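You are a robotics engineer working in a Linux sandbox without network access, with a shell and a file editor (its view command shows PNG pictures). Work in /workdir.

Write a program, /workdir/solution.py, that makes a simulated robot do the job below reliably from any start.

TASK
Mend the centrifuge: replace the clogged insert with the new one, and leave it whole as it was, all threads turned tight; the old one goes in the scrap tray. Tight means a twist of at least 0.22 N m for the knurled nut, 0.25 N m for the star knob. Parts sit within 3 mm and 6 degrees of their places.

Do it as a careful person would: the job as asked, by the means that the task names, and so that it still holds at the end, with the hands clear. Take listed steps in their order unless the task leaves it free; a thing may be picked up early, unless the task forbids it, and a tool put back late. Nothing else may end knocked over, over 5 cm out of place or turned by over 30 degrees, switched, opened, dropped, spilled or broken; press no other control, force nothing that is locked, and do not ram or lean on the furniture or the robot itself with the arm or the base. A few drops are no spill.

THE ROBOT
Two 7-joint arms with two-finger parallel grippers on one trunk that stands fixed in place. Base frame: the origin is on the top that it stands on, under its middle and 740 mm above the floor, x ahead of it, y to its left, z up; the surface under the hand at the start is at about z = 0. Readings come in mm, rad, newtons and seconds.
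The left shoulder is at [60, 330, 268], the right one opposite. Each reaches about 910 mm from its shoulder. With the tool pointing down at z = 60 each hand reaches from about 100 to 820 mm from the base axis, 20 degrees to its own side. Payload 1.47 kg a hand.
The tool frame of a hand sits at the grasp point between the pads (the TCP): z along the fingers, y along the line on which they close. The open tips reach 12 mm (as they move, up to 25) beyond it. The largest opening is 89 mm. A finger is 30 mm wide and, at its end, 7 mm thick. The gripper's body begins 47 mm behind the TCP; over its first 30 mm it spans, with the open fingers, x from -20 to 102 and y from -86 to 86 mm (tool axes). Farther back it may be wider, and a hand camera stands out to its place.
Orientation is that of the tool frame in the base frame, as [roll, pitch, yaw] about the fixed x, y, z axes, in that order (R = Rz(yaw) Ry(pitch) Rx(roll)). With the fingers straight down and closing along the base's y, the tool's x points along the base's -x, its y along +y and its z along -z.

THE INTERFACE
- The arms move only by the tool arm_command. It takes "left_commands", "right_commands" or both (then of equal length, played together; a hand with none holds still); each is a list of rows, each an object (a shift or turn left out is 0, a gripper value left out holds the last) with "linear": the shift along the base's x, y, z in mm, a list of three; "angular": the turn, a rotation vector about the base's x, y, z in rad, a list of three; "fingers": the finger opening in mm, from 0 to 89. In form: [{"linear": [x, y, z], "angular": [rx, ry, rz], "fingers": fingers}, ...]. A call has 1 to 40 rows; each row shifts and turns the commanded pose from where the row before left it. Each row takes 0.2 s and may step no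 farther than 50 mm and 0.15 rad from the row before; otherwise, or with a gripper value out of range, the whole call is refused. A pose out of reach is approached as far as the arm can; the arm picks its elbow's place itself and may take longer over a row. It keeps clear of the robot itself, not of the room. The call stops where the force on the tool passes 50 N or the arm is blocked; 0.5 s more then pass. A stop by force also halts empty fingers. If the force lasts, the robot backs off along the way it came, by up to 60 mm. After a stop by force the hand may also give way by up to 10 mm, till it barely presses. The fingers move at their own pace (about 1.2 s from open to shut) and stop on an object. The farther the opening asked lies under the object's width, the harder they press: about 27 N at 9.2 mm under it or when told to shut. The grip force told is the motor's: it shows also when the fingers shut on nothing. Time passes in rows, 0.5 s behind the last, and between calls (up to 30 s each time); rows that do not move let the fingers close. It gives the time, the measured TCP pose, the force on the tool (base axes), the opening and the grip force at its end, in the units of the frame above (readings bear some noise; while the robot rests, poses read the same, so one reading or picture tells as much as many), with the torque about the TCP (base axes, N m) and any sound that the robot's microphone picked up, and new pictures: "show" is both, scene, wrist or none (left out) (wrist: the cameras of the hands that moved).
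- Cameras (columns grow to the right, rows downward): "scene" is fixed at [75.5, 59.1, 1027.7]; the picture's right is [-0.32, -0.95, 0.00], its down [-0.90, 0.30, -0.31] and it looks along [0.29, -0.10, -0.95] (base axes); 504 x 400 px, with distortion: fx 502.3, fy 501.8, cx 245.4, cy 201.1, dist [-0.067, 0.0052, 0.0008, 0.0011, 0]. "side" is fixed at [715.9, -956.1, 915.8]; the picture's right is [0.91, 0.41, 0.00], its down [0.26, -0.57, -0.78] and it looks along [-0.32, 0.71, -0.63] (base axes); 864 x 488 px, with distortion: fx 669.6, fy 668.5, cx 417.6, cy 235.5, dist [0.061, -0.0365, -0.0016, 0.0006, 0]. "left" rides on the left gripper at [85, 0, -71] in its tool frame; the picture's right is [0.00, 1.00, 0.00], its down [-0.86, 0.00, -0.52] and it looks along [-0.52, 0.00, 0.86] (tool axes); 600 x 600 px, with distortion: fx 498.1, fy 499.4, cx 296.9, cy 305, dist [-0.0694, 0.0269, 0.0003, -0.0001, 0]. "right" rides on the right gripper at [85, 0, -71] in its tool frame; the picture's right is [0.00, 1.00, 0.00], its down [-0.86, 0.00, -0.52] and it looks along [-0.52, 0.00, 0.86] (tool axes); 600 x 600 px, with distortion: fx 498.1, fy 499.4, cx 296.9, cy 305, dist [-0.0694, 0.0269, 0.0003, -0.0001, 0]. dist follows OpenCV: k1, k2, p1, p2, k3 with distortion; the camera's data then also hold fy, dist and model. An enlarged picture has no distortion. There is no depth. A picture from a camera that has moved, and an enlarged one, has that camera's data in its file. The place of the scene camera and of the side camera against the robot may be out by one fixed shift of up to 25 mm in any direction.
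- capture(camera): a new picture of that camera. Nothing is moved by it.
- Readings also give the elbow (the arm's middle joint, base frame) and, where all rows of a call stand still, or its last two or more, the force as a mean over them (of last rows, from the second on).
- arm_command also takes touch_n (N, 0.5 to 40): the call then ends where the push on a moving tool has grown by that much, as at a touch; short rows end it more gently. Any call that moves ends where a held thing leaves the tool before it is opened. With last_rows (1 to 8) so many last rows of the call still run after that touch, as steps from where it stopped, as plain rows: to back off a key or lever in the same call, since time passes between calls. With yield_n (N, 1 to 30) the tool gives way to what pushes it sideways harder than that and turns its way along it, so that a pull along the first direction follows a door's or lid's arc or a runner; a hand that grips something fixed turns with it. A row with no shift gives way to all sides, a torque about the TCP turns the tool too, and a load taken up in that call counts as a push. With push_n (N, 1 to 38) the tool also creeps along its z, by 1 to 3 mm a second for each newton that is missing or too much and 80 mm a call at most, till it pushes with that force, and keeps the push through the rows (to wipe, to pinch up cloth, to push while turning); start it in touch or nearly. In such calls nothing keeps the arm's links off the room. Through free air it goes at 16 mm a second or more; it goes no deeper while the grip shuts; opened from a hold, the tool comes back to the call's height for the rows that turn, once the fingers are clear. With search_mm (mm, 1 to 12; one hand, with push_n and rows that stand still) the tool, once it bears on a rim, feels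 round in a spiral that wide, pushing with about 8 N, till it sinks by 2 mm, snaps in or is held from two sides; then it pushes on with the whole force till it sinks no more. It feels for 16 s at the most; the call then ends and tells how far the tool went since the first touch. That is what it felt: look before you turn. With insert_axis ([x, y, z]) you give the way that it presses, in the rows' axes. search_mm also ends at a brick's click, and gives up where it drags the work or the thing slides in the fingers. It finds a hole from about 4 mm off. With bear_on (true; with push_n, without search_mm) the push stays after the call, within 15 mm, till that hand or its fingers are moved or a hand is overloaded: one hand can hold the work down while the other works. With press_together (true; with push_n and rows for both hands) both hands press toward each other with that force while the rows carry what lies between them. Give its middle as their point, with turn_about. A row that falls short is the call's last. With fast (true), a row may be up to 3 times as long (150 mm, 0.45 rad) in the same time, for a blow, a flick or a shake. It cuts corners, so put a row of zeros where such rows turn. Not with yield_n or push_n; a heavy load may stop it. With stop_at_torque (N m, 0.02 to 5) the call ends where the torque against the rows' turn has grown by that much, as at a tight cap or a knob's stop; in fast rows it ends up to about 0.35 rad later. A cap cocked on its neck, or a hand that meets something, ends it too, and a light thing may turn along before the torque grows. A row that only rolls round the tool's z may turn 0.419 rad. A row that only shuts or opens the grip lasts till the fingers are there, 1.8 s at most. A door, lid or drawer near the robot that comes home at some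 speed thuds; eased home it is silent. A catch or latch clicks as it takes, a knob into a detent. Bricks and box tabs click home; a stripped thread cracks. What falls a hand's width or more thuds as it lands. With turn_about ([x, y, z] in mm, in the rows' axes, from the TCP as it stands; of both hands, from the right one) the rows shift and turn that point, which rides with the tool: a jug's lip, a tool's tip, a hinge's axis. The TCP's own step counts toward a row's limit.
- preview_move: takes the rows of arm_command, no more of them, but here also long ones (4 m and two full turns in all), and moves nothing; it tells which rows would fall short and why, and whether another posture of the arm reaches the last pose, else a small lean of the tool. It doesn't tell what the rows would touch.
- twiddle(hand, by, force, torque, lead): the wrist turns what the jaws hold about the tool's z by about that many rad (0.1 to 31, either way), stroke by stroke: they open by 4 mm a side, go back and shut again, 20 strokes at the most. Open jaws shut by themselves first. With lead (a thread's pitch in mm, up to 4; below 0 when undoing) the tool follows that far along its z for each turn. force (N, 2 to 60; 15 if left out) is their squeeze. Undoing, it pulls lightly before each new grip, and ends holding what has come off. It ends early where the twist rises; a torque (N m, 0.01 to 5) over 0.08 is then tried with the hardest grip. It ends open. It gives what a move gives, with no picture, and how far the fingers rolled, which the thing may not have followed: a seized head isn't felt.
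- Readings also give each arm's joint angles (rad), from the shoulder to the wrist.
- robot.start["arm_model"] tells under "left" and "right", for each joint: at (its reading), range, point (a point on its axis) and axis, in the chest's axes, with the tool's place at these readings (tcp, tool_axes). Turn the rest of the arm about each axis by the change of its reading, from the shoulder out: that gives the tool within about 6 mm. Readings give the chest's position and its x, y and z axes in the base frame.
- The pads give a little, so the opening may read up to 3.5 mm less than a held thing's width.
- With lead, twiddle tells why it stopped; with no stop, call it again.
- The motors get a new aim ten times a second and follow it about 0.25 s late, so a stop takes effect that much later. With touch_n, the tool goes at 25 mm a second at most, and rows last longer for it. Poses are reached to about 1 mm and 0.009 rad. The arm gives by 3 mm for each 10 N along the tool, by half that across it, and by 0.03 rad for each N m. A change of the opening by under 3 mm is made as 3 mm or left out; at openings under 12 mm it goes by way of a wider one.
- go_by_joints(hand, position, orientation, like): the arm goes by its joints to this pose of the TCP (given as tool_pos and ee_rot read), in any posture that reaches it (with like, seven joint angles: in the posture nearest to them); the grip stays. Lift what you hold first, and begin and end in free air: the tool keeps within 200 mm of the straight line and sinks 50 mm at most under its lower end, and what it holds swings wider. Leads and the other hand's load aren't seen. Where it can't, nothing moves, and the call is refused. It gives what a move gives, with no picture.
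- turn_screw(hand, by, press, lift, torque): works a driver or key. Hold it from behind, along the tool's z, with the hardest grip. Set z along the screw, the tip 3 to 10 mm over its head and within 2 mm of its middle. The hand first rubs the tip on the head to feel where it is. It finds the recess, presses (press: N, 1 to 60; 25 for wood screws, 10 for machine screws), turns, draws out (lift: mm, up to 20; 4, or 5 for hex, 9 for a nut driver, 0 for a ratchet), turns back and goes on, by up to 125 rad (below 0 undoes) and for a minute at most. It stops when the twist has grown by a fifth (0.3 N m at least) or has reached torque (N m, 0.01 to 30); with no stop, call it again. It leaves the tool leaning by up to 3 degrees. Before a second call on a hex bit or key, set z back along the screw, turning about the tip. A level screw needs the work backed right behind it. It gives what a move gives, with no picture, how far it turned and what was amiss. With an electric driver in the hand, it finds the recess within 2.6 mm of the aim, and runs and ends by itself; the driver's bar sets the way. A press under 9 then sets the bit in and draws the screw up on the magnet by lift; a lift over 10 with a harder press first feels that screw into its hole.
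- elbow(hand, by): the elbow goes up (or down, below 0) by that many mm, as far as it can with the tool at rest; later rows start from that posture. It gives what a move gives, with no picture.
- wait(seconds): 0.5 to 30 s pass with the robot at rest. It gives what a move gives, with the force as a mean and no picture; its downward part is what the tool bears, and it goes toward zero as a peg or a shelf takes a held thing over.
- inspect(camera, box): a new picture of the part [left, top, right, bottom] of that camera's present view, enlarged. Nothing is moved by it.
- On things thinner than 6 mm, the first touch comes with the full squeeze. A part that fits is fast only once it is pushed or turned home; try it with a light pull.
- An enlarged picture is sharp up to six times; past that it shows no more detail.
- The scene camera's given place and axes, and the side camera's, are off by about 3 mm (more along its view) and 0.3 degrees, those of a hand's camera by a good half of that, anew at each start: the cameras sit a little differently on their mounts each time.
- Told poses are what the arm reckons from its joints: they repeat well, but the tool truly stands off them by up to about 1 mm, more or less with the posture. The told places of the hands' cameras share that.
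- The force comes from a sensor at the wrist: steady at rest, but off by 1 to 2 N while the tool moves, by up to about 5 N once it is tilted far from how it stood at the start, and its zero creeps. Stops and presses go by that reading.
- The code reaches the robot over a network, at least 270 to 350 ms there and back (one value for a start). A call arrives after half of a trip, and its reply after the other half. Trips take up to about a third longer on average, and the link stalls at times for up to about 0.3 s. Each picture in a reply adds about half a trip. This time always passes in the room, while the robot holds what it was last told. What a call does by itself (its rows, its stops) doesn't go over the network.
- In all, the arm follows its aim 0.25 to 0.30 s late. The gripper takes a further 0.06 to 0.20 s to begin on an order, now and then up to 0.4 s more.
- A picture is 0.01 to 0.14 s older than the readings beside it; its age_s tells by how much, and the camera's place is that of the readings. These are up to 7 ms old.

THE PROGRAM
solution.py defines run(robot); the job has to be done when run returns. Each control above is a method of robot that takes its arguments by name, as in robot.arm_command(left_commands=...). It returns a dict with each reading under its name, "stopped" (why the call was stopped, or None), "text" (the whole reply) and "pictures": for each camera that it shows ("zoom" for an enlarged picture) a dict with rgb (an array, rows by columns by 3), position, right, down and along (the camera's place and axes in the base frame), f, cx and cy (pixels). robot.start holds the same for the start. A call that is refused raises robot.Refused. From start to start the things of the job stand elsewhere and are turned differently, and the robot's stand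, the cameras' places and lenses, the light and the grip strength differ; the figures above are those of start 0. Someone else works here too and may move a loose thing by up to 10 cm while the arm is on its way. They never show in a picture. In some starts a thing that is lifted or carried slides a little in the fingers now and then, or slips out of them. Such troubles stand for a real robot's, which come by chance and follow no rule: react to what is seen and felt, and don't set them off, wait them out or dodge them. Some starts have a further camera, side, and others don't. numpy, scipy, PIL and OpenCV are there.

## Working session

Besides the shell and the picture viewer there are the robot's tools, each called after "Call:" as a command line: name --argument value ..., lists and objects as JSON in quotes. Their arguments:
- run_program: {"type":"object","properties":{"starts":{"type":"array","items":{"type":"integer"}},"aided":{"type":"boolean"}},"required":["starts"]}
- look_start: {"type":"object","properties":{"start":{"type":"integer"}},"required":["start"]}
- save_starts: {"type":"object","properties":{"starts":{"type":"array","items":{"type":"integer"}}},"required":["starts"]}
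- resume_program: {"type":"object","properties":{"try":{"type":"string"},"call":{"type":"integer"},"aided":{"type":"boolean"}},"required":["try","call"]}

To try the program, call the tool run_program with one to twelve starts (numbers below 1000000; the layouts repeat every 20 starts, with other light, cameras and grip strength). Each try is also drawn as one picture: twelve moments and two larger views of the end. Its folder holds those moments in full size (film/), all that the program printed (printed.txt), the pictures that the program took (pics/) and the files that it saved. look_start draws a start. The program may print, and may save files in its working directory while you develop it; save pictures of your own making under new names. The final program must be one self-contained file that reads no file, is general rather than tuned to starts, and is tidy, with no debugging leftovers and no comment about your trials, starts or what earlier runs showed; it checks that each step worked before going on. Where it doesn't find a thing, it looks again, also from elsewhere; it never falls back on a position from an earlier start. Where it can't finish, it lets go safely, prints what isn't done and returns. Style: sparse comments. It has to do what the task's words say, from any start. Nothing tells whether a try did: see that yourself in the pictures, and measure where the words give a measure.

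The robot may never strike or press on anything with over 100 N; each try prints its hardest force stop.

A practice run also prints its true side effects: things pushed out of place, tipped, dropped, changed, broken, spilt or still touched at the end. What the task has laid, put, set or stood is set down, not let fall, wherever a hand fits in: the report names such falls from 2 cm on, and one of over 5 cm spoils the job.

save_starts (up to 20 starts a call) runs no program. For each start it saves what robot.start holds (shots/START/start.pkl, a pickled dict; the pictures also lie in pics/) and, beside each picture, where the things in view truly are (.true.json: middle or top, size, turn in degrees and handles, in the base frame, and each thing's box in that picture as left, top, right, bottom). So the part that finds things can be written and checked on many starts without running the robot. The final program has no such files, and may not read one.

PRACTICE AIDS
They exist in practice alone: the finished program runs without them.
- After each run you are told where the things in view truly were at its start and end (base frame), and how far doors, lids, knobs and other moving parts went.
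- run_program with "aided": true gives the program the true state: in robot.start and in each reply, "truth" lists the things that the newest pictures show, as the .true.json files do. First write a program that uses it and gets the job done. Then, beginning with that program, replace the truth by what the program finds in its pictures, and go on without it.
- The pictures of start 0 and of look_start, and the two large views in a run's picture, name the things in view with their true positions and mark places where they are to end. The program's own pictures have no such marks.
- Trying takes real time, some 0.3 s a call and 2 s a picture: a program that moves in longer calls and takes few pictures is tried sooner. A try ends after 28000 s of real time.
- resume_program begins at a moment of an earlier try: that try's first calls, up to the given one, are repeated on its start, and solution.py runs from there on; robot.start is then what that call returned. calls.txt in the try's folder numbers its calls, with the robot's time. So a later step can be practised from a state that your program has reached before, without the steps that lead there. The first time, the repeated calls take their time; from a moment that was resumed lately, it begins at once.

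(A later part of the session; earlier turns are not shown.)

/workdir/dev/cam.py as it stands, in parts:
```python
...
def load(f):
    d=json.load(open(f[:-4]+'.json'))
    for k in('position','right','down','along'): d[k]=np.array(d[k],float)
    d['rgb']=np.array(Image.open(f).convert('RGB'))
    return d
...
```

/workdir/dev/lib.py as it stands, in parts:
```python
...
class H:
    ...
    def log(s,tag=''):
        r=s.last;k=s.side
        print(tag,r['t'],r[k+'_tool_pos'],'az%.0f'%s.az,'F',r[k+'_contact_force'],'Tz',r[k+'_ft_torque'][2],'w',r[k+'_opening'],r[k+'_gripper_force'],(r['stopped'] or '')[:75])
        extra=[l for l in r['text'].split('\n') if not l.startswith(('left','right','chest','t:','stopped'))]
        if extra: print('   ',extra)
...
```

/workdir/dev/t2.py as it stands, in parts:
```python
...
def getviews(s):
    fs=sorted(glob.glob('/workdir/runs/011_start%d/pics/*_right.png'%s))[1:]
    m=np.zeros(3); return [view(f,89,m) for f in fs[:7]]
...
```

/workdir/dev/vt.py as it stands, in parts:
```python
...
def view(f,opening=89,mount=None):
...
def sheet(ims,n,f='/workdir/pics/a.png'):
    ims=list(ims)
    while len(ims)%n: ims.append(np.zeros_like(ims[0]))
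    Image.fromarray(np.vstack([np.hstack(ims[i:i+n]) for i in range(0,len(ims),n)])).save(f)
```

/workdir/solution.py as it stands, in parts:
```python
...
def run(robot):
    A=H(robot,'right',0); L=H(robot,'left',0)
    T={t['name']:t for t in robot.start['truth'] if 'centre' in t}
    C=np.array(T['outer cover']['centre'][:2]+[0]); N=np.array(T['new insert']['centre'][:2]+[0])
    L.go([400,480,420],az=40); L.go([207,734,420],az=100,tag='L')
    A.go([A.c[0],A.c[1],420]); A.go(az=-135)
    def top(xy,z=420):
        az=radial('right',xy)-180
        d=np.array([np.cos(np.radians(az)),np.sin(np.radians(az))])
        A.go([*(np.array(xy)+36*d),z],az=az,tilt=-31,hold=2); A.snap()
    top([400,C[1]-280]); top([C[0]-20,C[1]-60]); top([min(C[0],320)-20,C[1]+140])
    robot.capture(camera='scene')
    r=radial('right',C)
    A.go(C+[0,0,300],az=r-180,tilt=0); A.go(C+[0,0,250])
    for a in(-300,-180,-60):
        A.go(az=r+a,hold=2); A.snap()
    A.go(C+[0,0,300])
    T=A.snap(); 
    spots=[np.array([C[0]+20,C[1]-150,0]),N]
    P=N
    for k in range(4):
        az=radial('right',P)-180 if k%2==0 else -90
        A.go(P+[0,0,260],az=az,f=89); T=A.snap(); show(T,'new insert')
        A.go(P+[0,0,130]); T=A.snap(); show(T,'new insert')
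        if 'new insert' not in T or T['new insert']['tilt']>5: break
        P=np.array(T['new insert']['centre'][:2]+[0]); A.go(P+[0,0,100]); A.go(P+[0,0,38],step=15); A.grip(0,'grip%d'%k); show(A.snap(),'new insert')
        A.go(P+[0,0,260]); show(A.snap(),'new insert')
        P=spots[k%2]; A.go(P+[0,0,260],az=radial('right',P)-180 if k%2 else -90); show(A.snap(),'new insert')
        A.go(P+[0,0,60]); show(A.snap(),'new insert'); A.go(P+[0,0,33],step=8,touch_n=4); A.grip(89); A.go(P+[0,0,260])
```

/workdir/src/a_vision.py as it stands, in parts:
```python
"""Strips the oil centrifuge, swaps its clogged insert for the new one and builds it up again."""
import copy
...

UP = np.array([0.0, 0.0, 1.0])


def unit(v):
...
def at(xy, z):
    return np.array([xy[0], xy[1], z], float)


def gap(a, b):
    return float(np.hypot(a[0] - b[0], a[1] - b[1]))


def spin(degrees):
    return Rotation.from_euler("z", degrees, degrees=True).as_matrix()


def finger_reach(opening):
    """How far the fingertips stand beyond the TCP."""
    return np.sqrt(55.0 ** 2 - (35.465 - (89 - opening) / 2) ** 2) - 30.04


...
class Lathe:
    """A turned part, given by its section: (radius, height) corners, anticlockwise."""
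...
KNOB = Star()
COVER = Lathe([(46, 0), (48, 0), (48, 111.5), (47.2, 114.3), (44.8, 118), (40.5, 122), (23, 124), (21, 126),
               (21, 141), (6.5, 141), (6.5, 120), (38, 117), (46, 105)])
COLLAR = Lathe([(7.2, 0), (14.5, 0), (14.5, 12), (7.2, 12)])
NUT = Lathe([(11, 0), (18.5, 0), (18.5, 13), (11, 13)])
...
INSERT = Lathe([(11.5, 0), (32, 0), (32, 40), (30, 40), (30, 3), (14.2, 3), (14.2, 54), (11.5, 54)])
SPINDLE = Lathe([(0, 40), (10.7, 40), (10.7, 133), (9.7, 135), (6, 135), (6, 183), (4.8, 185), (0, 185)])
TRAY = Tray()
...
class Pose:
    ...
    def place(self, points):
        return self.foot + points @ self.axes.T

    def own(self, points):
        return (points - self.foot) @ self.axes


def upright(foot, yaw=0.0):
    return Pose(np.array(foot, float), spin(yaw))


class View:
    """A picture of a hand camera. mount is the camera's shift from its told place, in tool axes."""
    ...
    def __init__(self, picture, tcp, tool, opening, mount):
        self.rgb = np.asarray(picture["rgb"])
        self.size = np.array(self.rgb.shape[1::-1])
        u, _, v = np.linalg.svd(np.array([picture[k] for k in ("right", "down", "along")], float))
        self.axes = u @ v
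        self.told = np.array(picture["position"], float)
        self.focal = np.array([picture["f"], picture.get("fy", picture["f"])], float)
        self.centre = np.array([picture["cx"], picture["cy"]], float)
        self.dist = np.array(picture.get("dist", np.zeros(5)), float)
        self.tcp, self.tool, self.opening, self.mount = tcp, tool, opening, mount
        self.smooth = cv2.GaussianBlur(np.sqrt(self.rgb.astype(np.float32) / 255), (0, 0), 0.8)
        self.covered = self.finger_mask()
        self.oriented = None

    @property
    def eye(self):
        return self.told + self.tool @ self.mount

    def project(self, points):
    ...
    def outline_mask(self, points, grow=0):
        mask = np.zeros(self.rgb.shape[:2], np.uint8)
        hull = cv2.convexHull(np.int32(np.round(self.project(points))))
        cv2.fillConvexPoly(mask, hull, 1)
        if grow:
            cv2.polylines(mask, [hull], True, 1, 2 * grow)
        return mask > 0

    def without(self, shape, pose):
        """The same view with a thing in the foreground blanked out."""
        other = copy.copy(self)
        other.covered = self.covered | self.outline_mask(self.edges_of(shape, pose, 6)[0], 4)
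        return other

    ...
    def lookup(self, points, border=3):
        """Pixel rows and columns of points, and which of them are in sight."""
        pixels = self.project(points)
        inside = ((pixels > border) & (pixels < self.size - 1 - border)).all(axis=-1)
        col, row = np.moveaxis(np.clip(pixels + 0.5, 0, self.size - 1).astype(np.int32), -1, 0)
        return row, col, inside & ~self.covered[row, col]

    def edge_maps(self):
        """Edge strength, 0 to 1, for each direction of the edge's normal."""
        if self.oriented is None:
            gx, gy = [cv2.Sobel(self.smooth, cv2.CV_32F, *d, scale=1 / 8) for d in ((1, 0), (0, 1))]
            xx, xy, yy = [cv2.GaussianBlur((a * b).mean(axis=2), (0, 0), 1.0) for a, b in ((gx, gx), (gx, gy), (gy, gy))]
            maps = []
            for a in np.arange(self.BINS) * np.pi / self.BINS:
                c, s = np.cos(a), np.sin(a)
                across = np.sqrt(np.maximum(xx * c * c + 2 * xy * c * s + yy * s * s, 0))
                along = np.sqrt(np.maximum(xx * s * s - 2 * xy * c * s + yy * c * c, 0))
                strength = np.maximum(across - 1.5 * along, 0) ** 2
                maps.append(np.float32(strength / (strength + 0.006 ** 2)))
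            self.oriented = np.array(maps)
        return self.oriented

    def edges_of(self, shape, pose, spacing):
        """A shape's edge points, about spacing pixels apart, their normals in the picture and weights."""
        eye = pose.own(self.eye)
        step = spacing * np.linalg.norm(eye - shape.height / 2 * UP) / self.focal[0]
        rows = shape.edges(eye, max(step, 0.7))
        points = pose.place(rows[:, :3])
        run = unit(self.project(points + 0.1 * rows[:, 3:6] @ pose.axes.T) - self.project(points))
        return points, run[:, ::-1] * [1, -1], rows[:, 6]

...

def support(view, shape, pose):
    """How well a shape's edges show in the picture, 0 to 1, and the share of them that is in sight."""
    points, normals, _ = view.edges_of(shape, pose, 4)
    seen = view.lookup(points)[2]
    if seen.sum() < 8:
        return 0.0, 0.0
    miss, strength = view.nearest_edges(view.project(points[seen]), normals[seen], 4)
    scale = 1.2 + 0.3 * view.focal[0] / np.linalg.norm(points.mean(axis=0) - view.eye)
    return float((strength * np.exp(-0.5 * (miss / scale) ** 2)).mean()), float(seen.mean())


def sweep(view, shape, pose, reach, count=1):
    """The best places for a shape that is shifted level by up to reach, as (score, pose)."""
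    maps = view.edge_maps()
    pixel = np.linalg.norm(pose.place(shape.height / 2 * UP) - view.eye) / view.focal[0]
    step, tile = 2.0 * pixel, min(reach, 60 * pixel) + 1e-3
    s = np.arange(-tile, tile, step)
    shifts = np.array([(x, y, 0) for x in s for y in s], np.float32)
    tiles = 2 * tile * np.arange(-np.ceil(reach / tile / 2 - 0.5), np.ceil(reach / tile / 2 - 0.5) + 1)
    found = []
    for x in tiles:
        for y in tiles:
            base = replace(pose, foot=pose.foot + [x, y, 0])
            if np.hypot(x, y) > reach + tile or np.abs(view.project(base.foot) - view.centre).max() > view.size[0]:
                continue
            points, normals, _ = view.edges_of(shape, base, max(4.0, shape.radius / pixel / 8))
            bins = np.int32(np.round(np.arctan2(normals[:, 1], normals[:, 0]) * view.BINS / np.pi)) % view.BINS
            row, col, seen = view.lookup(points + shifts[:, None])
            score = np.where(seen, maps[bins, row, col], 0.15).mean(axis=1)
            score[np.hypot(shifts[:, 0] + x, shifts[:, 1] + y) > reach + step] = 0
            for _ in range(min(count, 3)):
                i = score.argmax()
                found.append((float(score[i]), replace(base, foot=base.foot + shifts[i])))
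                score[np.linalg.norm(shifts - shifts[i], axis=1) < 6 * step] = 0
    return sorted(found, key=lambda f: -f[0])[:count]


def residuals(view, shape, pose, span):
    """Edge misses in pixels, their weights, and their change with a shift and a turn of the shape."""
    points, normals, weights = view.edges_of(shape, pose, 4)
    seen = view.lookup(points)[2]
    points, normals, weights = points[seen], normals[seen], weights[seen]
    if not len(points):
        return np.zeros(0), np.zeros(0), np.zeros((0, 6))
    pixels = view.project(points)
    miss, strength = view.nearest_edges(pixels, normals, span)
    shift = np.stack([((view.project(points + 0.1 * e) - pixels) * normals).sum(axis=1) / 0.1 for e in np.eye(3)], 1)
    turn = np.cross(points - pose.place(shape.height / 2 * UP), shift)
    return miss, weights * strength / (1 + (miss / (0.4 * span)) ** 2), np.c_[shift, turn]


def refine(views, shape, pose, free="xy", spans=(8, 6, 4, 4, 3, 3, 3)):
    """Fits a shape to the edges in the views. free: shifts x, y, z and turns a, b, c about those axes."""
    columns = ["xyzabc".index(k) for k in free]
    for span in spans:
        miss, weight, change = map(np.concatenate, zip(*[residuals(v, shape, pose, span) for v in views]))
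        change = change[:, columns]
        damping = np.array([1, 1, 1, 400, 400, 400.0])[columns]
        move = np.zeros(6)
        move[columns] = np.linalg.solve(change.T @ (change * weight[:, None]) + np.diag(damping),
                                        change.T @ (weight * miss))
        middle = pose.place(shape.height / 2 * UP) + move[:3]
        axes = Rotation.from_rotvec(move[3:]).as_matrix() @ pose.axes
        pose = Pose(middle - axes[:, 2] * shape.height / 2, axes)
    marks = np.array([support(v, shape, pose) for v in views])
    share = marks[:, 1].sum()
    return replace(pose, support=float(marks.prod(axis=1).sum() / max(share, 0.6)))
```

View /workdir/pics/a.png

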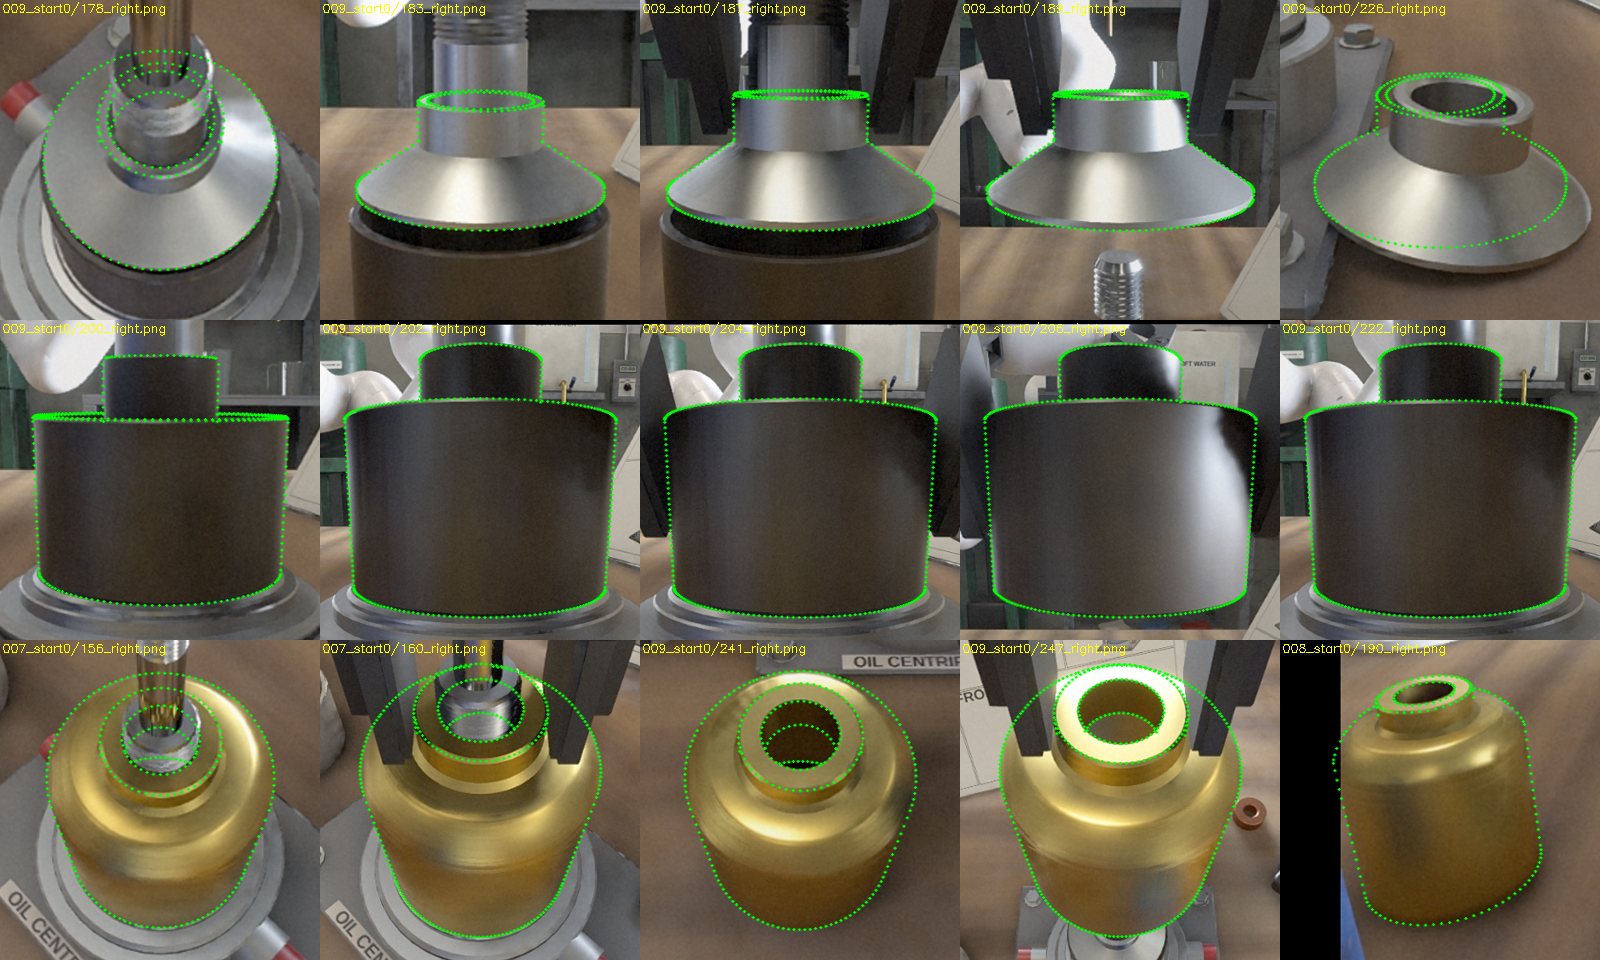

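```bash
cd /workdir/src && python3 - <<'E'
s=open('a_vision.py').read()
a=s.index('COLLAR = Lathe'); b=s.index('SPINDLE = Lathe')
s=s[:a]+'''COLLAR = Lathe([(7, 0), (14.5, 0), (14.5, 12.2), (7, 12.2)])
NUT = Lathe([(11.1, 0), (18.7, 0), (18.7, 13), (11.1, 13)])
BOWL = Lathe([(34.5, 0), (36.5, 0), (36.5, 62.3), (35.5, 65.3), (32.5, 69.8), (28, 73), (20, 75), (18, 77),
              (18, 84), (11.3, 84), (11.3, 70), (28, 69), (34, 60)])
CONE = Lathe([(28, 0), (30, 0), (30, 1.6), (15, 11.6), (15, 22), (12.2, 22), (12.2, 11)], 0.3)
INSERT = Lathe([(11.5, 0), (32, 0), (32, 40.2), (30, 40.2), (30, 3), (14.45, 3), (14.45, 54), (11.5, 54)])
'''+s[b:]
a=s.index('def sweep('); b=s.index('def residuals(')
s=s[:a]+'''def sweep(view, shape, pose, reach, count=1, plane=np.eye(3)[:2]):
    """The best places for a shape that is shifted in a plane by up to reach; the best comes first."""
    maps = view.edge_maps()
    pixel = np.linalg.norm(pose.place(shape.height / 2 * UP) - view.eye) / view.focal[0]
    step, tile = 2.0 * pixel, min(reach, 50 * pixel) + 1e-3
    s = np.arange(-tile, tile, step)
    shifts = np.array([(x, y) for x in s for y in s]) @ plane
    rings = np.ceil(reach / tile / 2 - 0.5)
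    tiles = 2 * tile * np.arange(-rings, rings + 1)
    found = []
    for corner in np.array([(x, y) for x in tiles for y in tiles]) @ plane:
        base = replace(pose, foot=pose.foot + corner)
        astray = np.abs(view.project(base.place(shape.height / 2 * UP)) - view.centre).max()
        if np.linalg.norm(corner) > reach + tile or astray > 0.6 * view.size[0]:
            continue
        points, normals, _ = view.edges_of(shape, base, max(4.0, shape.radius / pixel / 6))
        bins = np.int32(np.round(np.arctan2(normals[:, 1], normals[:, 0]) * view.BINS / np.pi)) % view.BINS
        row, col, seen = view.lookup(points + shifts[:, None])
        score = np.where(seen, maps[bins, row, col], 0.15).mean(axis=1)
        score[np.linalg.norm(shifts + corner, axis=1) > reach + step] = 0
        for _ in range(min(count, 3)):
            i = score.argmax()
            found.append(Pose(base.foot + shifts[i], pose.axes, float(score[i])))
            score[np.linalg.norm(shifts - shifts[i], axis=1) < 5 * step] = 0
    return sorted(found, key=lambda f: -f.support)[:count]


'''+s[b:]
open('a_vision.py','w').write(s)
E
cd ../dev; cat > t8.py <<'E'
from t6 import *
import time
def chroma(v):
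    l=np.log(cv2.GaussianBlur(v.rgb.astype(np.float32),(0,0),1.5)+8)
    return np.dstack([l[...,0]-l[...,2],l[...,1]-(l[...,0]+l[...,2])/2]),l.mean(2)
ims=[]
for s,c in CEN.items():
    vs=getviews(s)[:3]
    T={t['name']:t for f in glob.glob('/workdir/shots/%d/pics/*.true.json'%s) for t in json.load(open(f))['things'] if 'centre' in t}
    ch=[chroma(v) for v in vs]; med=np.median(np.concatenate([a[0][~v.covered] for a,v in zip(ch,vs)]),0)
    print(s,np.round(med,2),end=' ')
    t=time.time()
    for sh,z,tr,v in((COVER,28,c,vs[1]),(INSERT,0,T['new insert']['centre'][:2],vs[2])):
        f=sweep(v,sh,upright(at(v.eye,z)),400,6)
        f=[(g.support,refine([v],sh,g,'xy',(5,4,3))) for g in f]
        print([('*' if gap(g.foot,tr)<5 else '')+'%.2f/%.2f'%(a,g.support) for a,g in f[:4]],end=' ')
    print('%.1fs'%(time.time()-t))
    if s in(1,7,8,15):
      for v,(a,l) in zip(vs,ch):
        d=a-med; wood=(d[...,0]>-0.42*med[0])&(d[...,0]<0.35)&(np.abs(d[...,1])<0.07)
        im=v.rgb.copy(); im[~wood]=im[~wood]*0.4+np.array([0,120,0]); ims.append(cv2.resize(im[::-1,::-1],(330,330)))
sheet(ims,6)
E
python3 t8.py
```

```text
1 [0.55 0.03] ['*0.56/0.68', '0.37/0.38', '0.35/0.42', '0.35/0.40'] ['*0.97/0.82', '0.59/0.53', '0.38/0.51', '0.36/0.48'] 4.2s
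2 [ 0.34 -0.  ] ['*0.55/0.66', '0.41/0.48', '*0.41/0.51', '0.36/0.43'] ['*0.94/0.82', '0.53/0.50', '0.39/0.48', '0.35/0.45'] 3.4s
3 [ 0.43 -0.02] ['*0.55/0.70', '0.37/0.43', '0.34/0.44', '0.33/0.44'] ['*0.94/0.87', '0.47/0.51', '0.44/0.49', '0.36/0.49'] 3.3s
7 [0.48 0.02] ['*0.56/0.70', '0.37/0.38', '0.36/0.45', '0.35/0.37'] ['*0.95/0.90', '0.53/0.53', '0.44/0.51', '0.38/0.51'] 3.4s
8 [0.48 0.02] ['*0.53/0.67', '0.36/0.45', '0.35/0.49', '0.28/0.46'] ['*0.93/0.81', '0.47/0.49', '0.45/0.51', '0.34/0.47'] 3.1s
9 [0.53 0.03] ['*0.56/0.68', '0.36/0.44', '0.34/0.40', '0.31/0.40'] ['*0.96/0.86', '0.50/0.58', '0.35/0.49', '0.34/0.47'] 3.4s
13 [ 0.41 -0.01] ['*0.53/0.68', '0.37/0.47', '0.34/0.47', '0.31/0.27'] ['*0.94/0.87', '0.52/0.56', '0.43/0.52', '0.34/0.53'] 3.5s
15 [0.4  0.01] ['*0.56/0.68', '0.43/0.49', '*0.37/0.44', '0.34/0.37'] ['*0.98/0.86', '0.61/0.55', '0.61/0.53', '0.40/0.49'] 3.4s
17 [0.45 0.02] ['*0.55/0.66', '0.39/0.43', '0.38/0.44', '0.34/0.41'] ['*0.98/0.83', '0.45/0.51', '0.40/0.46', '0.39/0.44'] 3.2s
```

View /workdir/pics/a.png

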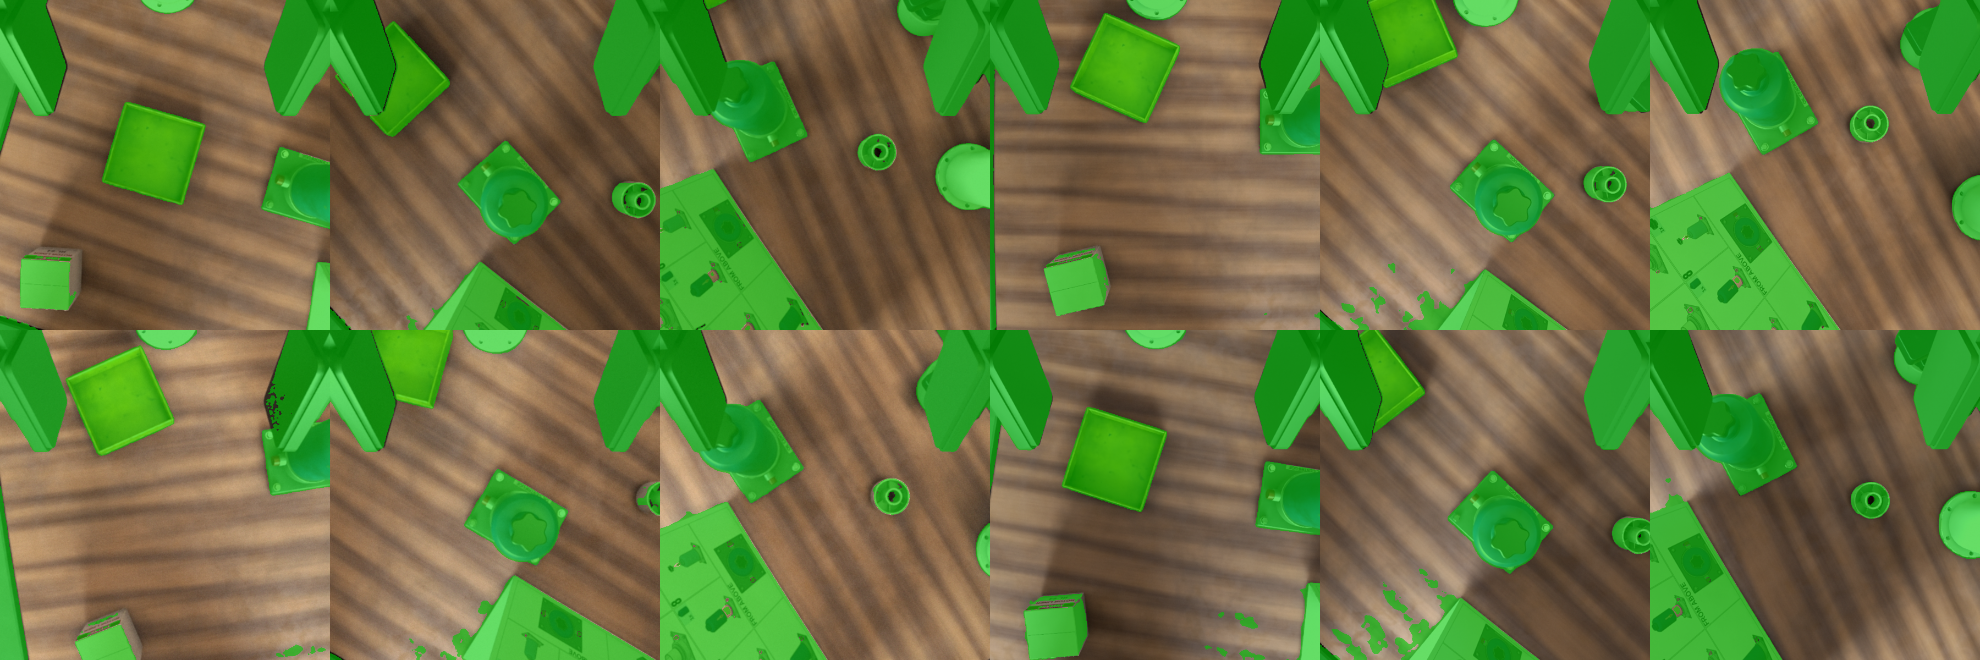

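```bash
cd /workdir/src && python3 - <<'E'
s=open('a_vision.py').read()
a=s.index('def support('); b=s.index('def sweep(')
s=s[:a]+'''def support(view, shape, pose):
    """How well a shape's edges show in the picture, 0 to 1, and the share of them that is in sight."""
    points, normals, _ = view.edges_of(shape, pose, 4)
    row, col, seen = view.lookup(points, 5)
    if seen.sum() < 8:
        return 0.0, 0.0
    slack = min(0.4 * view.focal[0] / np.linalg.norm(points.mean(axis=0) - view.eye), 3)
    row, col, normals = row[seen], col[seen], normals[seen]
    shown = [view.edge_maps()[view.bins(normals), row + dy, col + dx]
             for dx, dy in (np.int32(np.round(k * slack * normals)).T for k in (-1, 0, 1))]
    return float(np.max(shown, axis=0).mean()), float(seen.mean())


'''+s[b:]
s=s.replace('''        bins = np.int32(np.round(np.arctan2(normals[:, 1], normals[:, 0]) * view.BINS / np.pi)) % view.BINS
''','').replace("maps[bins, row, col]","maps[view.bins(normals), row, col]")
s=s.replace('''    def edges_of(self''','''    def bins(self, normals):
        return np.int32(np.round(np.arctan2(normals[:, 1], normals[:, 0]) * self.BINS / np.pi)) % self.BINS

    def edges_of(self''')
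s=s.replace('''        self.oriented = None
''','''        logs = np.log(cv2.GaussianBlur(self.rgb.astype(np.float32), (0, 0), 1.5) + 8)
        self.warmth, self.green = logs[..., 0] - logs[..., 2], logs[..., 1] - (logs[..., 0] + logs[..., 2]) / 2
        self.oriented = []
''')
s=s.replace('''        if self.oriented is None:''','''        if not self.oriented:''').replace("self.oriented = np.array(maps)\n        return self.oriented","self.oriented.append(np.array(maps))\n        return self.oriented[0]")
s+='''

def calibrate(views, knob):
    """Finds the camera's mount, the centrifuge's axis and the knob's angle from views all round it."""
    mount, foot, yaw = views[0].mount, knob.foot.copy(), knob.yaw
    for span in (12, 8, 6, 4, 4, 3, 3, 3):
        fits = []
        for view in views:
            knob = upright(foot, yaw)
            for shown, shape, pose in ((view, KNOB, knob), (view.without(KNOB, knob), COVER, upright(at(foot, COVER_SEAT)))):
                miss, weight, change = residuals(shown, shape, pose, span)
                fits.append((miss, weight, np.c_[-change[:, :3] @ view.tool, change[:, :2], change[:, 5]]))
        move = solve(*map(np.concatenate, zip(*fits)), [2, 2, 2, 1, 1, 400])
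        mount += move[:3]
        foot[:2] += move[3:5]
        yaw += np.degrees(move[5])
    return refine(views, KNOB, upright(foot, yaw), "c", (3,))
'''
s=s.replace('''def refine(''','''def solve(miss, weight, change, damping):
    return np.linalg.solve(change.T @ (change * weight[:, None]) + np.diag(damping), change.T @ (weight * miss))


def refine(''')
s=s.replace('''        change = change[:, columns]
        damping = np.array([1, 1, 1, 400, 400, 400.0])[columns]
        move = np.zeros(6)
        move[columns] = np.linalg.solve(change.T @ (change * weight[:, None]) + np.diag(damping),
                                        change.T @ (weight * miss))
''','''        move = np.zeros(6)
        move[columns] = solve(miss, weight, change[:, columns], np.array([1, 1, 1, 400, 400, 400])[columns])
''')
s=s.replace('''UP = np.array([0.0, 0.0, 1.0])
''','''UP = np.array([0.0, 0.0, 1.0])
SPINDLE_TIP, SPINDLE_STEP, COVER_SEAT, KNOB_SEAT, PITCH = 185.0, 135.0, 28.0, 169.0, 1.5
''')
s+='''

def match(views, shape, pose, reach, free="xy", plane=np.eye(3)[:2], count=3):
    """The best fit of a shape within reach of a pose; the first view leads."""
    turns = {KNOB: np.arange(-30, 30, 10), TRAY: np.arange(-45, 45, 5)}.get(shape, [0])
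    guesses = [guess for turn in turns
               for guess in sweep(views[0], shape, replace(pose, axes=pose.axes @ spin(turn)), reach, count, plane)]
    guesses = sorted(guesses, key=lambda guess: -guess.support)[:count]
    free += "c" if len(turns) > 1 else ""
    return max([refine(views, shape, guess, free) for guess in guesses] or [replace(pose, support=0.0)],
               key=lambda fit: fit.support)
'''
open('a_vision.py','w').write(s)
E
cat > b_arm.py <<'E'


# ---------------------------------------------------------------- arms

class Mishap(Exception):
    """A step went wrong; it may be tried again after a new look."""


class Failure(Exception):
    """The job cannot be carried on."""


def orient(azimuth, tilt=0.0):
    """Tool axes. The camera trails the azimuth; a tilt leans the fingers toward it, camera underneath."""
    return Rotation.from_euler("yz", [-tilt, azimuth], degrees=True).as_matrix() @ np.diag([-1.0, 1.0, -1.0])


def heading(degrees):
    angle = np.radians(degrees)
    return np.stack([np.cos(angle), np.sin(angle), 0 * angle], axis=-1)


def nearest(angle, to, period=360.0):
    return to + (angle - to + period / 2) % period - period / 2


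def gripper_points(opening):
    """Points that fill out the gripper, its camera and the wrist, in tool axes."""
    tip, half = finger_reach(opening), opening / 2
    boxes = [(-15, 15, half + 13, tip - 42, tip), (-20, 20, half + 42, -80, tip - 42), (-36, 36, 45, -150, -80),
             (-58, -30, 25, -120, -83), (33, 85, 20, -120, -90), (69, 108, 24, -98, -82), (85, 98, 24, -80, -67),
             (-48, 48, 48, -300, -150)]
    points = []
    for x0, x1, y, z0, z1 in boxes:
        steps = [np.linspace(a, b, int((b - a) / 12) + 2) for a, b in ((x0, x1), (-y, y), (z0, z1))]
        grid = np.stack(np.meshgrid(*steps), axis=-1).reshape(-1, 3)
        points.append(grid[((grid == grid.min(axis=0)) | (grid == grid.max(axis=0))).any(axis=1)])
    return np.vstack(points)


class Hand:
    def __init__(self, robot, side):
        self.robot, self.side = robot, side
        self.sign = 1 if side == "left" else -1
        self.shoulder = np.array([60.0, 330.0 * self.sign, 268.0])
        self.reading = robot.start
        self.mount = np.zeros(3)
        self.load, self.hold, self.width = None, None, 0.0
        self.azimuth = self.neutral(self.position) + self.wrist
        self.resync()

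    def read(self, name):
        return np.array(self.reading[f"{self.side}_{name}"], float)

    @property
    def position(self):
        return self.read("tool_pos")

    @property
    def axes(self):
        return Rotation.from_euler("xyz", self.read("ee_rot")).as_matrix()

    @property
    def opening(self):
        return float(self.read("opening"))

    @property
    def pull(self):
        return -self.read("contact_force")[2]

    @property
    def twist(self):
        return self.read("ft_torque")[2]

    @property
    def wrist(self):
        """The last joint's angle, counted like the azimuth."""
        return self.sign * np.degrees(self.read("joint angles")[6])

    @property
    def carried(self):
        """Where the held part is, by the last look at it."""
        return Pose(self.position + self.axes @ self.hold.foot, self.axes @ self.hold.axes)

    def carry(self, part, pose):
        self.load, self.hold = part, Pose((pose.foot - self.position) @ self.axes, self.axes.T @ pose.axes)

    def bearing(self, point):
        return np.degrees(np.arctan2(point[..., 1] - self.shoulder[1], point[..., 0] - self.shoulder[0]))

    def neutral(self, point):
        """The azimuth that has the wrist in mid-range."""
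        return self.bearing(point) + 180 * self.sign

    def reaches(self, tcp, azimuth, tilt):
        along = heading(azimuth) * np.sin(np.radians(tilt)) - UP * np.cos(np.radians(tilt))
        way = tcp - 247 * along - self.shoulder
        lengthwise = (way * along).sum(axis=-1)
        across = np.sqrt((way ** 2).sum(axis=-1) - lengthwise ** 2)
        return (np.hypot(across - 76, lengthwise) < 615) & (np.hypot(way[..., 0], way[..., 1]) > 170)

    def points(self, opening=None):
        """The gripper and its load, in tool axes."""
        points = gripper_points(self.opening if opening is None else opening)
        if self.load:
            shape = self.load.shape
            hull = [r * heading(a) + z * UP for a in range(0, 360, 20) for r in (shape.radius, shape.radius / 2)
                    for z in (0, shape.height)]
            points = np.vstack([points, self.hold.place(np.array(hull))])
        return points

    def resync(self):
        axes = self.axes
        self.azimuth = nearest(np.degrees(np.arctan2(-axes[0, 1], axes[1, 1])), self.azimuth)
        self.tilt = np.degrees(np.arctan2(-axes[2, 0], -axes[2, 2]))
        self.aim = axes

    def send(self, rows, **options):
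        """Plays rows; tells whether all of them ran."""
        for i in range(0, len(rows), 40):
            self.reading = self.robot.arm_command(**{f"{self.side}_commands": rows[i:i + 40]}, **options)
            if self.reading["stopped"]:
                break
        if self.load and self.opening < self.width - 6:
            part, self.load = self.load, None
            self.resync()
            raise Mishap(f"the {part.name} slipped out of the fingers")
        return not self.reading["stopped"]

    def rows(self, poses, step=45.0, turn=8.0):
        rows, last, aim = [], np.r_[self.position, self.azimuth, self.tilt], self.aim
        for pose in poses:
            way = np.r_[pose] - last
            count = int(max(np.linalg.norm(way[:3]) / step, np.hypot(*way[3:]) / turn)) + 1
            for i in range(1, count + 1):
                axes = orient(*(last + way * i / count)[3:])
                vector = Rotation.from_matrix(axes @ aim.T).as_rotvec()
                rows.append({"linear": (way[:3] / count).tolist(), "angular": vector.tolist()})
                aim = axes
            last = last + way
        return rows

    def can_follow(self, poses):
        rows = self.rows(poses[:1] + poses[:0:-max(len(poses) // 12, 1)][::-1], 400, 60)
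        return "every row is in reach" in self.robot.preview_move(**{f"{self.side}_commands": rows})["text"]

    def follow(self, poses, fingers=None, step=45.0):
        """Goes through poses of (position, azimuth, tilt) in free air."""
        rows = self.rows(poses, step)
        if fingers is not None:
            rows[0]["fingers"] = fingers
        done = self.send(rows + [{}])
        goal, self.azimuth, self.tilt = poses[-1]
        self.aim = orient(self.azimuth, self.tilt)
        astray = Rotation.from_matrix(self.axes @ self.aim.T).magnitude()
        if not done or astray > 0.04 or np.linalg.norm(self.position - goal) > 8:
            self.azimuth = self.neutral(self.position) + self.wrist
            self.resync()
            raise Mishap(f"the {self.side} arm did not arrive")

    def go(self, goal, step=45.0):
        self.follow([(goal, self.azimuth, self.tilt)], step=step)

    def settle(self, goal):
        for _ in range(3):
            if np.linalg.norm(self.position - goal) > 0.25:
                self.go(goal, 10)

    def feel(self, z, force, slow=()):
        """Goes straight to height z unless it touches something; it creeps through the height bands in slow."""
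        here, sign = self.position[2], np.sign(z - self.position[2])
        rows = []
        while sign * (z - here) > 0.05:
            ahead = [sign * ((low if sign > 0 else high) - here) for low, high in slow]
            creep = any(low - 0.1 <= here <= high + 0.1 for low, high in slow)
            length = min([1.5 if creep else 20.0, abs(z - here)] + [a for a in ahead if a > 0.1])
            rows.append({"linear": [0, 0, sign * length]})
            here += sign * length
        return self.send(rows, touch_n=force) if rows else True

    def roll(self, degrees, rise=0.0, pace=23.0, then=(), **options):
        """Turns about the upright while rising by so much; tells whether it got to the end."""
        count = int(abs(degrees) / pace) + 1
        row = {"linear": [0, 0, rise / count], "angular": [0, 0, np.radians(degrees / count)]}
        start = self.wrist
        try:
            done = self.send([row] * count + list(then), **options)
        except self.robot.Refused:
            if pace <= 8:
                raise
            return self.roll(degrees, rise, 8.0, then, **options)
        if not done:
            yaw = np.degrees(np.arctan2(-self.axes[0, 1], self.axes[1, 1]))
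            degrees = nearest(yaw, self.azimuth + self.wrist - start) - self.azimuth
        self.azimuth += degrees
        self.aim = spin(degrees) @ self.aim
        return done

    def rest(self):
        self.send([{}] * 3)

    def fingers(self, opening):
        self.send([{"fingers": float(opening)}])

    def close_on(self, part, pose):
        self.fingers(0)
        if not part.width - 3.5 < self.opening < part.width + (8 if part.shape is KNOB else 2.5):
            raise Mishap(f"the fingers missed the {part.name}")
        self.width = part.width
        self.carry(part, pose)

    def release(self, opening):
        self.load = None
        self.fingers(opening)

    def look(self):
        picture = self.robot.capture(camera=self.side)["pictures"][self.side]
        return View(picture, self.position, self.axes, self.opening, self.mount)
E
cat > c_table.py <<'E'


# ---------------------------------------------------------------- the table

@dataclass(frozen=True)
class Grasp:
    """The TCP stands height above the part's foot and back short of its axis."""
    height: float
    opening: float
    tilt: float = 0.0
    back: float = 0.0

    def tcp(self, foot, azimuth):
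        return foot + self.height * UP - self.back * heading(azimuth)


@dataclass(eq=False)
class Part:
    name: str
    shape: Lathe
    seat: float
    width: float
    grasp: Grasp
    top_grasp: Grasp = None
    torque: float = 0.0
    pose: Pose = None
    spot: np.ndarray = None


def make_parts():
    """The stack from the top down, then the new insert."""
    slant, top = Grasp(35.7, 89, 45, 5.7), Grasp(38, 89)
    return [Part("star knob", KNOB, KNOB_SEAT, 42.4, Grasp(27, 72), torque=0.25),
            Part("outer cover", COVER, COVER_SEAT, 42, Grasp(153, 68)),
            Part("thrust collar", COLLAR, 135, 29, Grasp(26.6, 55)),
            Part("knurled nut", NUT, 122, 37, Grasp(27, 60), torque=0.22),
            Part("rotor cover", BOWL, 38, 36, Grasp(103, 60)),
            Part("separator cone", CONE, 85, 30, Grasp(40.4, 55, 45, 6.8), Grasp(38.5, 55)),
            Part("clogged insert", INSERT, 40, 64, slant, top),
            Part("new insert", INSERT, 40, 64, slant, top)]


class Relief:
    """Heights above the table on a grid, and how far things stay clear of them."""
    CELL, CORNER, SIZE = 5.0, np.array([-250.0, -950.0]), (250, 380)
    XY = CORNER + CELL * np.stack(np.meshgrid(*map(np.arange, SIZE), indexing="ij"), axis=-1)

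    def __init__(self, heights=None):
        self.heights = np.zeros(self.SIZE) if heights is None else heights.copy()
        self.levels = self.distances = None

    @classmethod
    def cells(cls, points):
        index = np.clip((points[..., :2] - cls.CORNER) / cls.CELL + 0.5, 0, np.array(cls.SIZE) - 1).astype(np.int32)
        return index[..., 0], index[..., 1]

    @classmethod
    def within(cls, centre, radius):
        return np.hypot(cls.XY[..., 0] - centre[0], cls.XY[..., 1] - centre[1]) <= radius

    def lift(self, where, height):
        self.heights[where] = np.maximum(self.heights[where], height)

    def clearance(self, points):
        """Level distance from a set of points to whatever stands as high as they do."""
        if self.levels is None:
            self.levels = np.unique(self.heights[self.heights > 0])
            self.distances = np.array([cv2.distanceTransform(np.uint8(self.heights < level), cv2.DIST_L2, 5)
                                       for level in self.levels] + [np.full(self.SIZE, 200, np.float32)]) * self.CELL
        return self.distances[(np.searchsorted(self.levels, points[..., 2] - 2), *self.cells(points))].min(axis=-1)


def underside(points):
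    """Keeps the lowest point of each small column."""
    points = points[np.argsort(points[:, 2])]
    return points[np.unique(np.round(points[:, :2] / 12), axis=0, return_index=True)[1]]


def turned(points, azimuths):
    c, s = heading(azimuths)[..., :1], heading(azimuths)[..., 1:2]
    return np.stack([c * points[:, 0] - s * points[:, 1], s * points[:, 0] + c * points[:, 1], 0 * c + points[:, 2]], -1)


class Table:
    """What is known of the things on the table."""
    TALL, POSTS = 290.0, ((0, 0, 75), (60, 330, 85), (60, -330, 85))

    def __init__(self, parts):
        self.parts, self.axis, self.tray = parts, None, None
        self.fixed = np.zeros(Relief.SIZE)
        self.colour = None

    def bare(self, view):
        """The pixels that show the table's top."""
        warmth, green = view.warmth - self.colour[0], view.green - self.colour[1]
        return (warmth > -0.05 - 0.32 * abs(self.colour[0])) & (warmth < 0.35) & (np.abs(green) < 0.07)

    def chart(self, views):
        """Takes whatever hides the table's top, and is no known thing, for a tall obstacle."""
        self.colour = [np.median(np.concatenate([getattr(view, k)[~view.covered] for view in views]))
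                       for k in ("warmth", "green")]
        floor = np.dstack([Relief.XY, np.zeros(Relief.SIZE)])
        seen, bare, known = np.zeros((3, *Relief.SIZE), bool)
        things = [(part.shape, part.pose) for part in self.parts if part.pose] + [(TRAY, self.tray)]
        for view in views:
            row, col, shown = view.lookup(floor)
            seen |= shown
            bare |= shown & self.bare(view)[row, col]
            for shape, pose in things:
                known |= shown & view.outline_mask(view.edges_of(shape, pose, 6)[0], 7)[row, col]
        stand = Relief.within(self.axis, 108)
        strange = cv2.morphologyEx(np.uint8(seen & ~bare & ~known & ~stand), cv2.MORPH_OPEN, np.ones((3, 3), np.uint8))
        loose = np.any([Relief.within(part.pose.foot, part.shape.radius + 8) for part in self.parts
                        if part.pose and not self.on_spindle(part.pose)] + [~seen], axis=0)
        relief = Relief()
        relief.lift(~seen, 60)
        relief.lift(strange > 0, self.TALL)
        relief.lift(stand & ~bare & ~loose, 12)
        relief.lift(Relief.within(self.axis, 78) & ~bare & ~loose, 26)
        self.fixed = relief.heights

    def on_spindle(self, pose):
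        return gap(pose.foot, self.axis) < 12 and pose.foot[2] > 20

    def in_tray(self, pose):
        return np.abs(self.tray.own(pose.place(20 * UP))[:2]).max() < TRAY.half - 20 and pose.foot[2] < 40

    def relief(self, skip=(), stray=0.0, spindle=True, posts=True):
        """stray widens the loose things, which someone may have moved."""
        relief = Relief(self.fixed)
        if not spindle and self.axis is not None:
            relief.heights[Relief.within(self.axis, 108)] = 0
        elif self.axis is not None:
            relief.lift(Relief.within(self.axis, 54), 40)
            relief.lift(Relief.within(self.axis, 13), SPINDLE_TIP)
        for x, y, radius in self.POSTS:
            if posts:
                relief.lift(Relief.within((x, y), radius), 600)
        if self.tray:
            out = np.abs((Relief.XY - self.tray.foot[:2]) @ self.tray.axes[:2, :2]).max(axis=-1) - TRAY.half
            relief.lift((out < 2 + stray) & (out > -6 - stray), TRAY.height)
        for part in self.parts:
            if part.pose and part not in skip and (spindle or not self.on_spindle(part.pose)):
                pose, shape = part.pose, part.shape
                ends = pose.place(np.linspace(0, shape.height, 4)[:, None] * UP)
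                top = ends[:, 2].max() + shape.radius * np.sin(np.radians(pose.lean))
                for end in ends:
                    relief.lift(Relief.within(end, shape.radius + 2 + (0 if self.on_spindle(pose) else stray)), round(top))
        return relief

    def route(self, hand, goal, azimuth, tilt, opening=None):
        """Poses that lead up, round the shoulder and to above goal; None if a post is in the way."""
        start = hand.position
        far = [gap(p, hand.shoulder) for p in (start, goal)]
        bearing = [hand.bearing(p) for p in (start, goal)]
        roll = [hand.azimuth - bearing[0], azimuth - bearing[1]]
        s = np.linspace(0, 1, 200)
        tilts = np.interp(s, [0, 1], [hand.tilt, tilt])
        if abs(roll[1] - roll[0]) > 70 and max(hand.tilt, tilt) > 10:
            tilts = np.interp(s, [0, 0.3, 0.7, 1], [hand.tilt, 0, 0, tilt])
            roll = np.interp(s, [0.15 * (hand.tilt > 10), 1 - 0.15 * (tilt > 10)], roll)
        else:
            roll = np.interp(s, [0, 1], roll)
        bearing = np.interp(s, [0, 1], bearing)
        path = np.c_[(hand.shoulder + np.interp(s, [0, 1], far)[:, None] * heading(bearing))[:, :2], bearing + roll, tilts]
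        effort = np.r_[0, np.cumsum(np.hypot(*np.diff(path[:, :2], axis=0).T).clip(1e-6) / 40
                                    + np.hypot(*np.diff(path[:, 2:], axis=0).T) / 7.5)]
        marks = np.linspace(0, effort[-1], int(effort[-1]) + 2)
        path = np.stack([np.interp(marks, effort, column) for column in path.T], axis=1)
        points = hand.points(opening)
        swept = np.array([at(pose, 0) + points @ orient(*pose[2:]).T for pose in path])
        for x, y, radius in self.POSTS:
            if y * hand.sign <= 0 and np.hypot(swept[1:, :, 0] - x, swept[1:, :, 1] - y).min() < radius - 10:
                return None
        relief = self.relief([hand.load], stray=100, posts=False)
        relief.heights[Relief.within(hand.shoulder, 130)] = 0
        heights = cv2.dilate(relief.heights, np.ones((5, 5), np.uint8))[Relief.cells(swept)]
        level = max((heights + 15 - swept[..., 2]).max(), goal[2])
        levels = np.linspace(max(start[2], level), level, len(path))
        poses = [(at(pose, z), *pose[2:]) for pose, z in zip(path, levels)]
        return poses if levels[0] > start[2] + 0.5 else poses[1:]

    def stances(self, hand, feet, grasp, relief):
        """For each foot: azimuths to work from, and a mark for each that is below zero where it won't do."""
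        rolls = np.arange(-150, 151, 15.0)
        awkward = np.abs(np.abs(rolls) - 100) / 8 if grasp.tilt else np.abs(rolls) / 30
        azimuths = hand.neutral(feet)[:, None] + rolls
        tcp = grasp.tcp(feet[:, None], azimuths)
        points = underside(gripper_points(grasp.opening) @ orient(0, grasp.tilt).T)
        clear = np.stack([relief.clearance(tcp[:, k, None] + turned(points, azimuths[:, k]))
                          for k in range(len(rolls))], axis=1)
        usable = (clear >= 8) & hand.reaches(tcp, azimuths, grasp.tilt) & hand.reaches(tcp + 130 * UP, azimuths, grasp.tilt)
        return azimuths, np.where(usable, 20 + np.minimum(clear, 40) - awkward, -1)

    def azimuths(self, hand, foot, grasp, relief):
        azimuths, marks = self.stances(hand, foot[None], grasp, relief)
        return [azimuths[0, k] for k in np.argsort(-marks[0]) if marks[0, k] > 0]

    def free_spots(self, part, uses, keep_out, relief):
        """Places to stand a part, best first, where each (hand, grasp) in uses can get at it."""
        feet = np.array([(x, y, 0.0) for x in np.arange(100, 700, 25) for y in np.arange(-750, 600, 25)])
        room = relief.clearance(feet[:, None]) - part.shape.radius
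        good = (room > 35) & (keep_out.clearance(feet[:, None] + [0, 0, 300 - part.shape.height]) > part.shape.radius + 25)
        for hand, _ in uses:
            good &= np.abs(np.hypot(*(feet - hand.shoulder)[:, :2].T) - 440) < 190
        feet, room = feet[good], room[good]
        marks = np.minimum(room, 70) - 0.12 * np.hypot(*(feet - self.axis)[:, :2].T)
        marks += 0.25 * np.minimum(relief.clearance(feet[:, None] + 200 * UP), 160)
        for hand, grasp in uses:
            best = self.stances(hand, feet, grasp, relief)[1].max(axis=1)
            marks += np.where(best > 0, best, -1e6) - 0.15 * np.maximum(np.hypot(*(feet - hand.shoulder)[:, :2].T) - 500, 0)
        return [feet[k] for k in np.argsort(-marks) if marks[k] > -1e5]


def reserve(keep_out, grasp, foot, azimuth):
    """Enters the room that the gripper will need; keep_out holds 315 mm less its lowest height."""
    points = grasp.tcp(foot, azimuth) + underside(gripper_points(grasp.opening) @ orient(azimuth, grasp.tilt).T)
    np.maximum.at(keep_out.heights, Relief.cells(points), np.maximum(315 - 10 * np.floor(points[:, 2] / 10), 0))
    keep_out.levels = None
E
```

```text
(no output)
```

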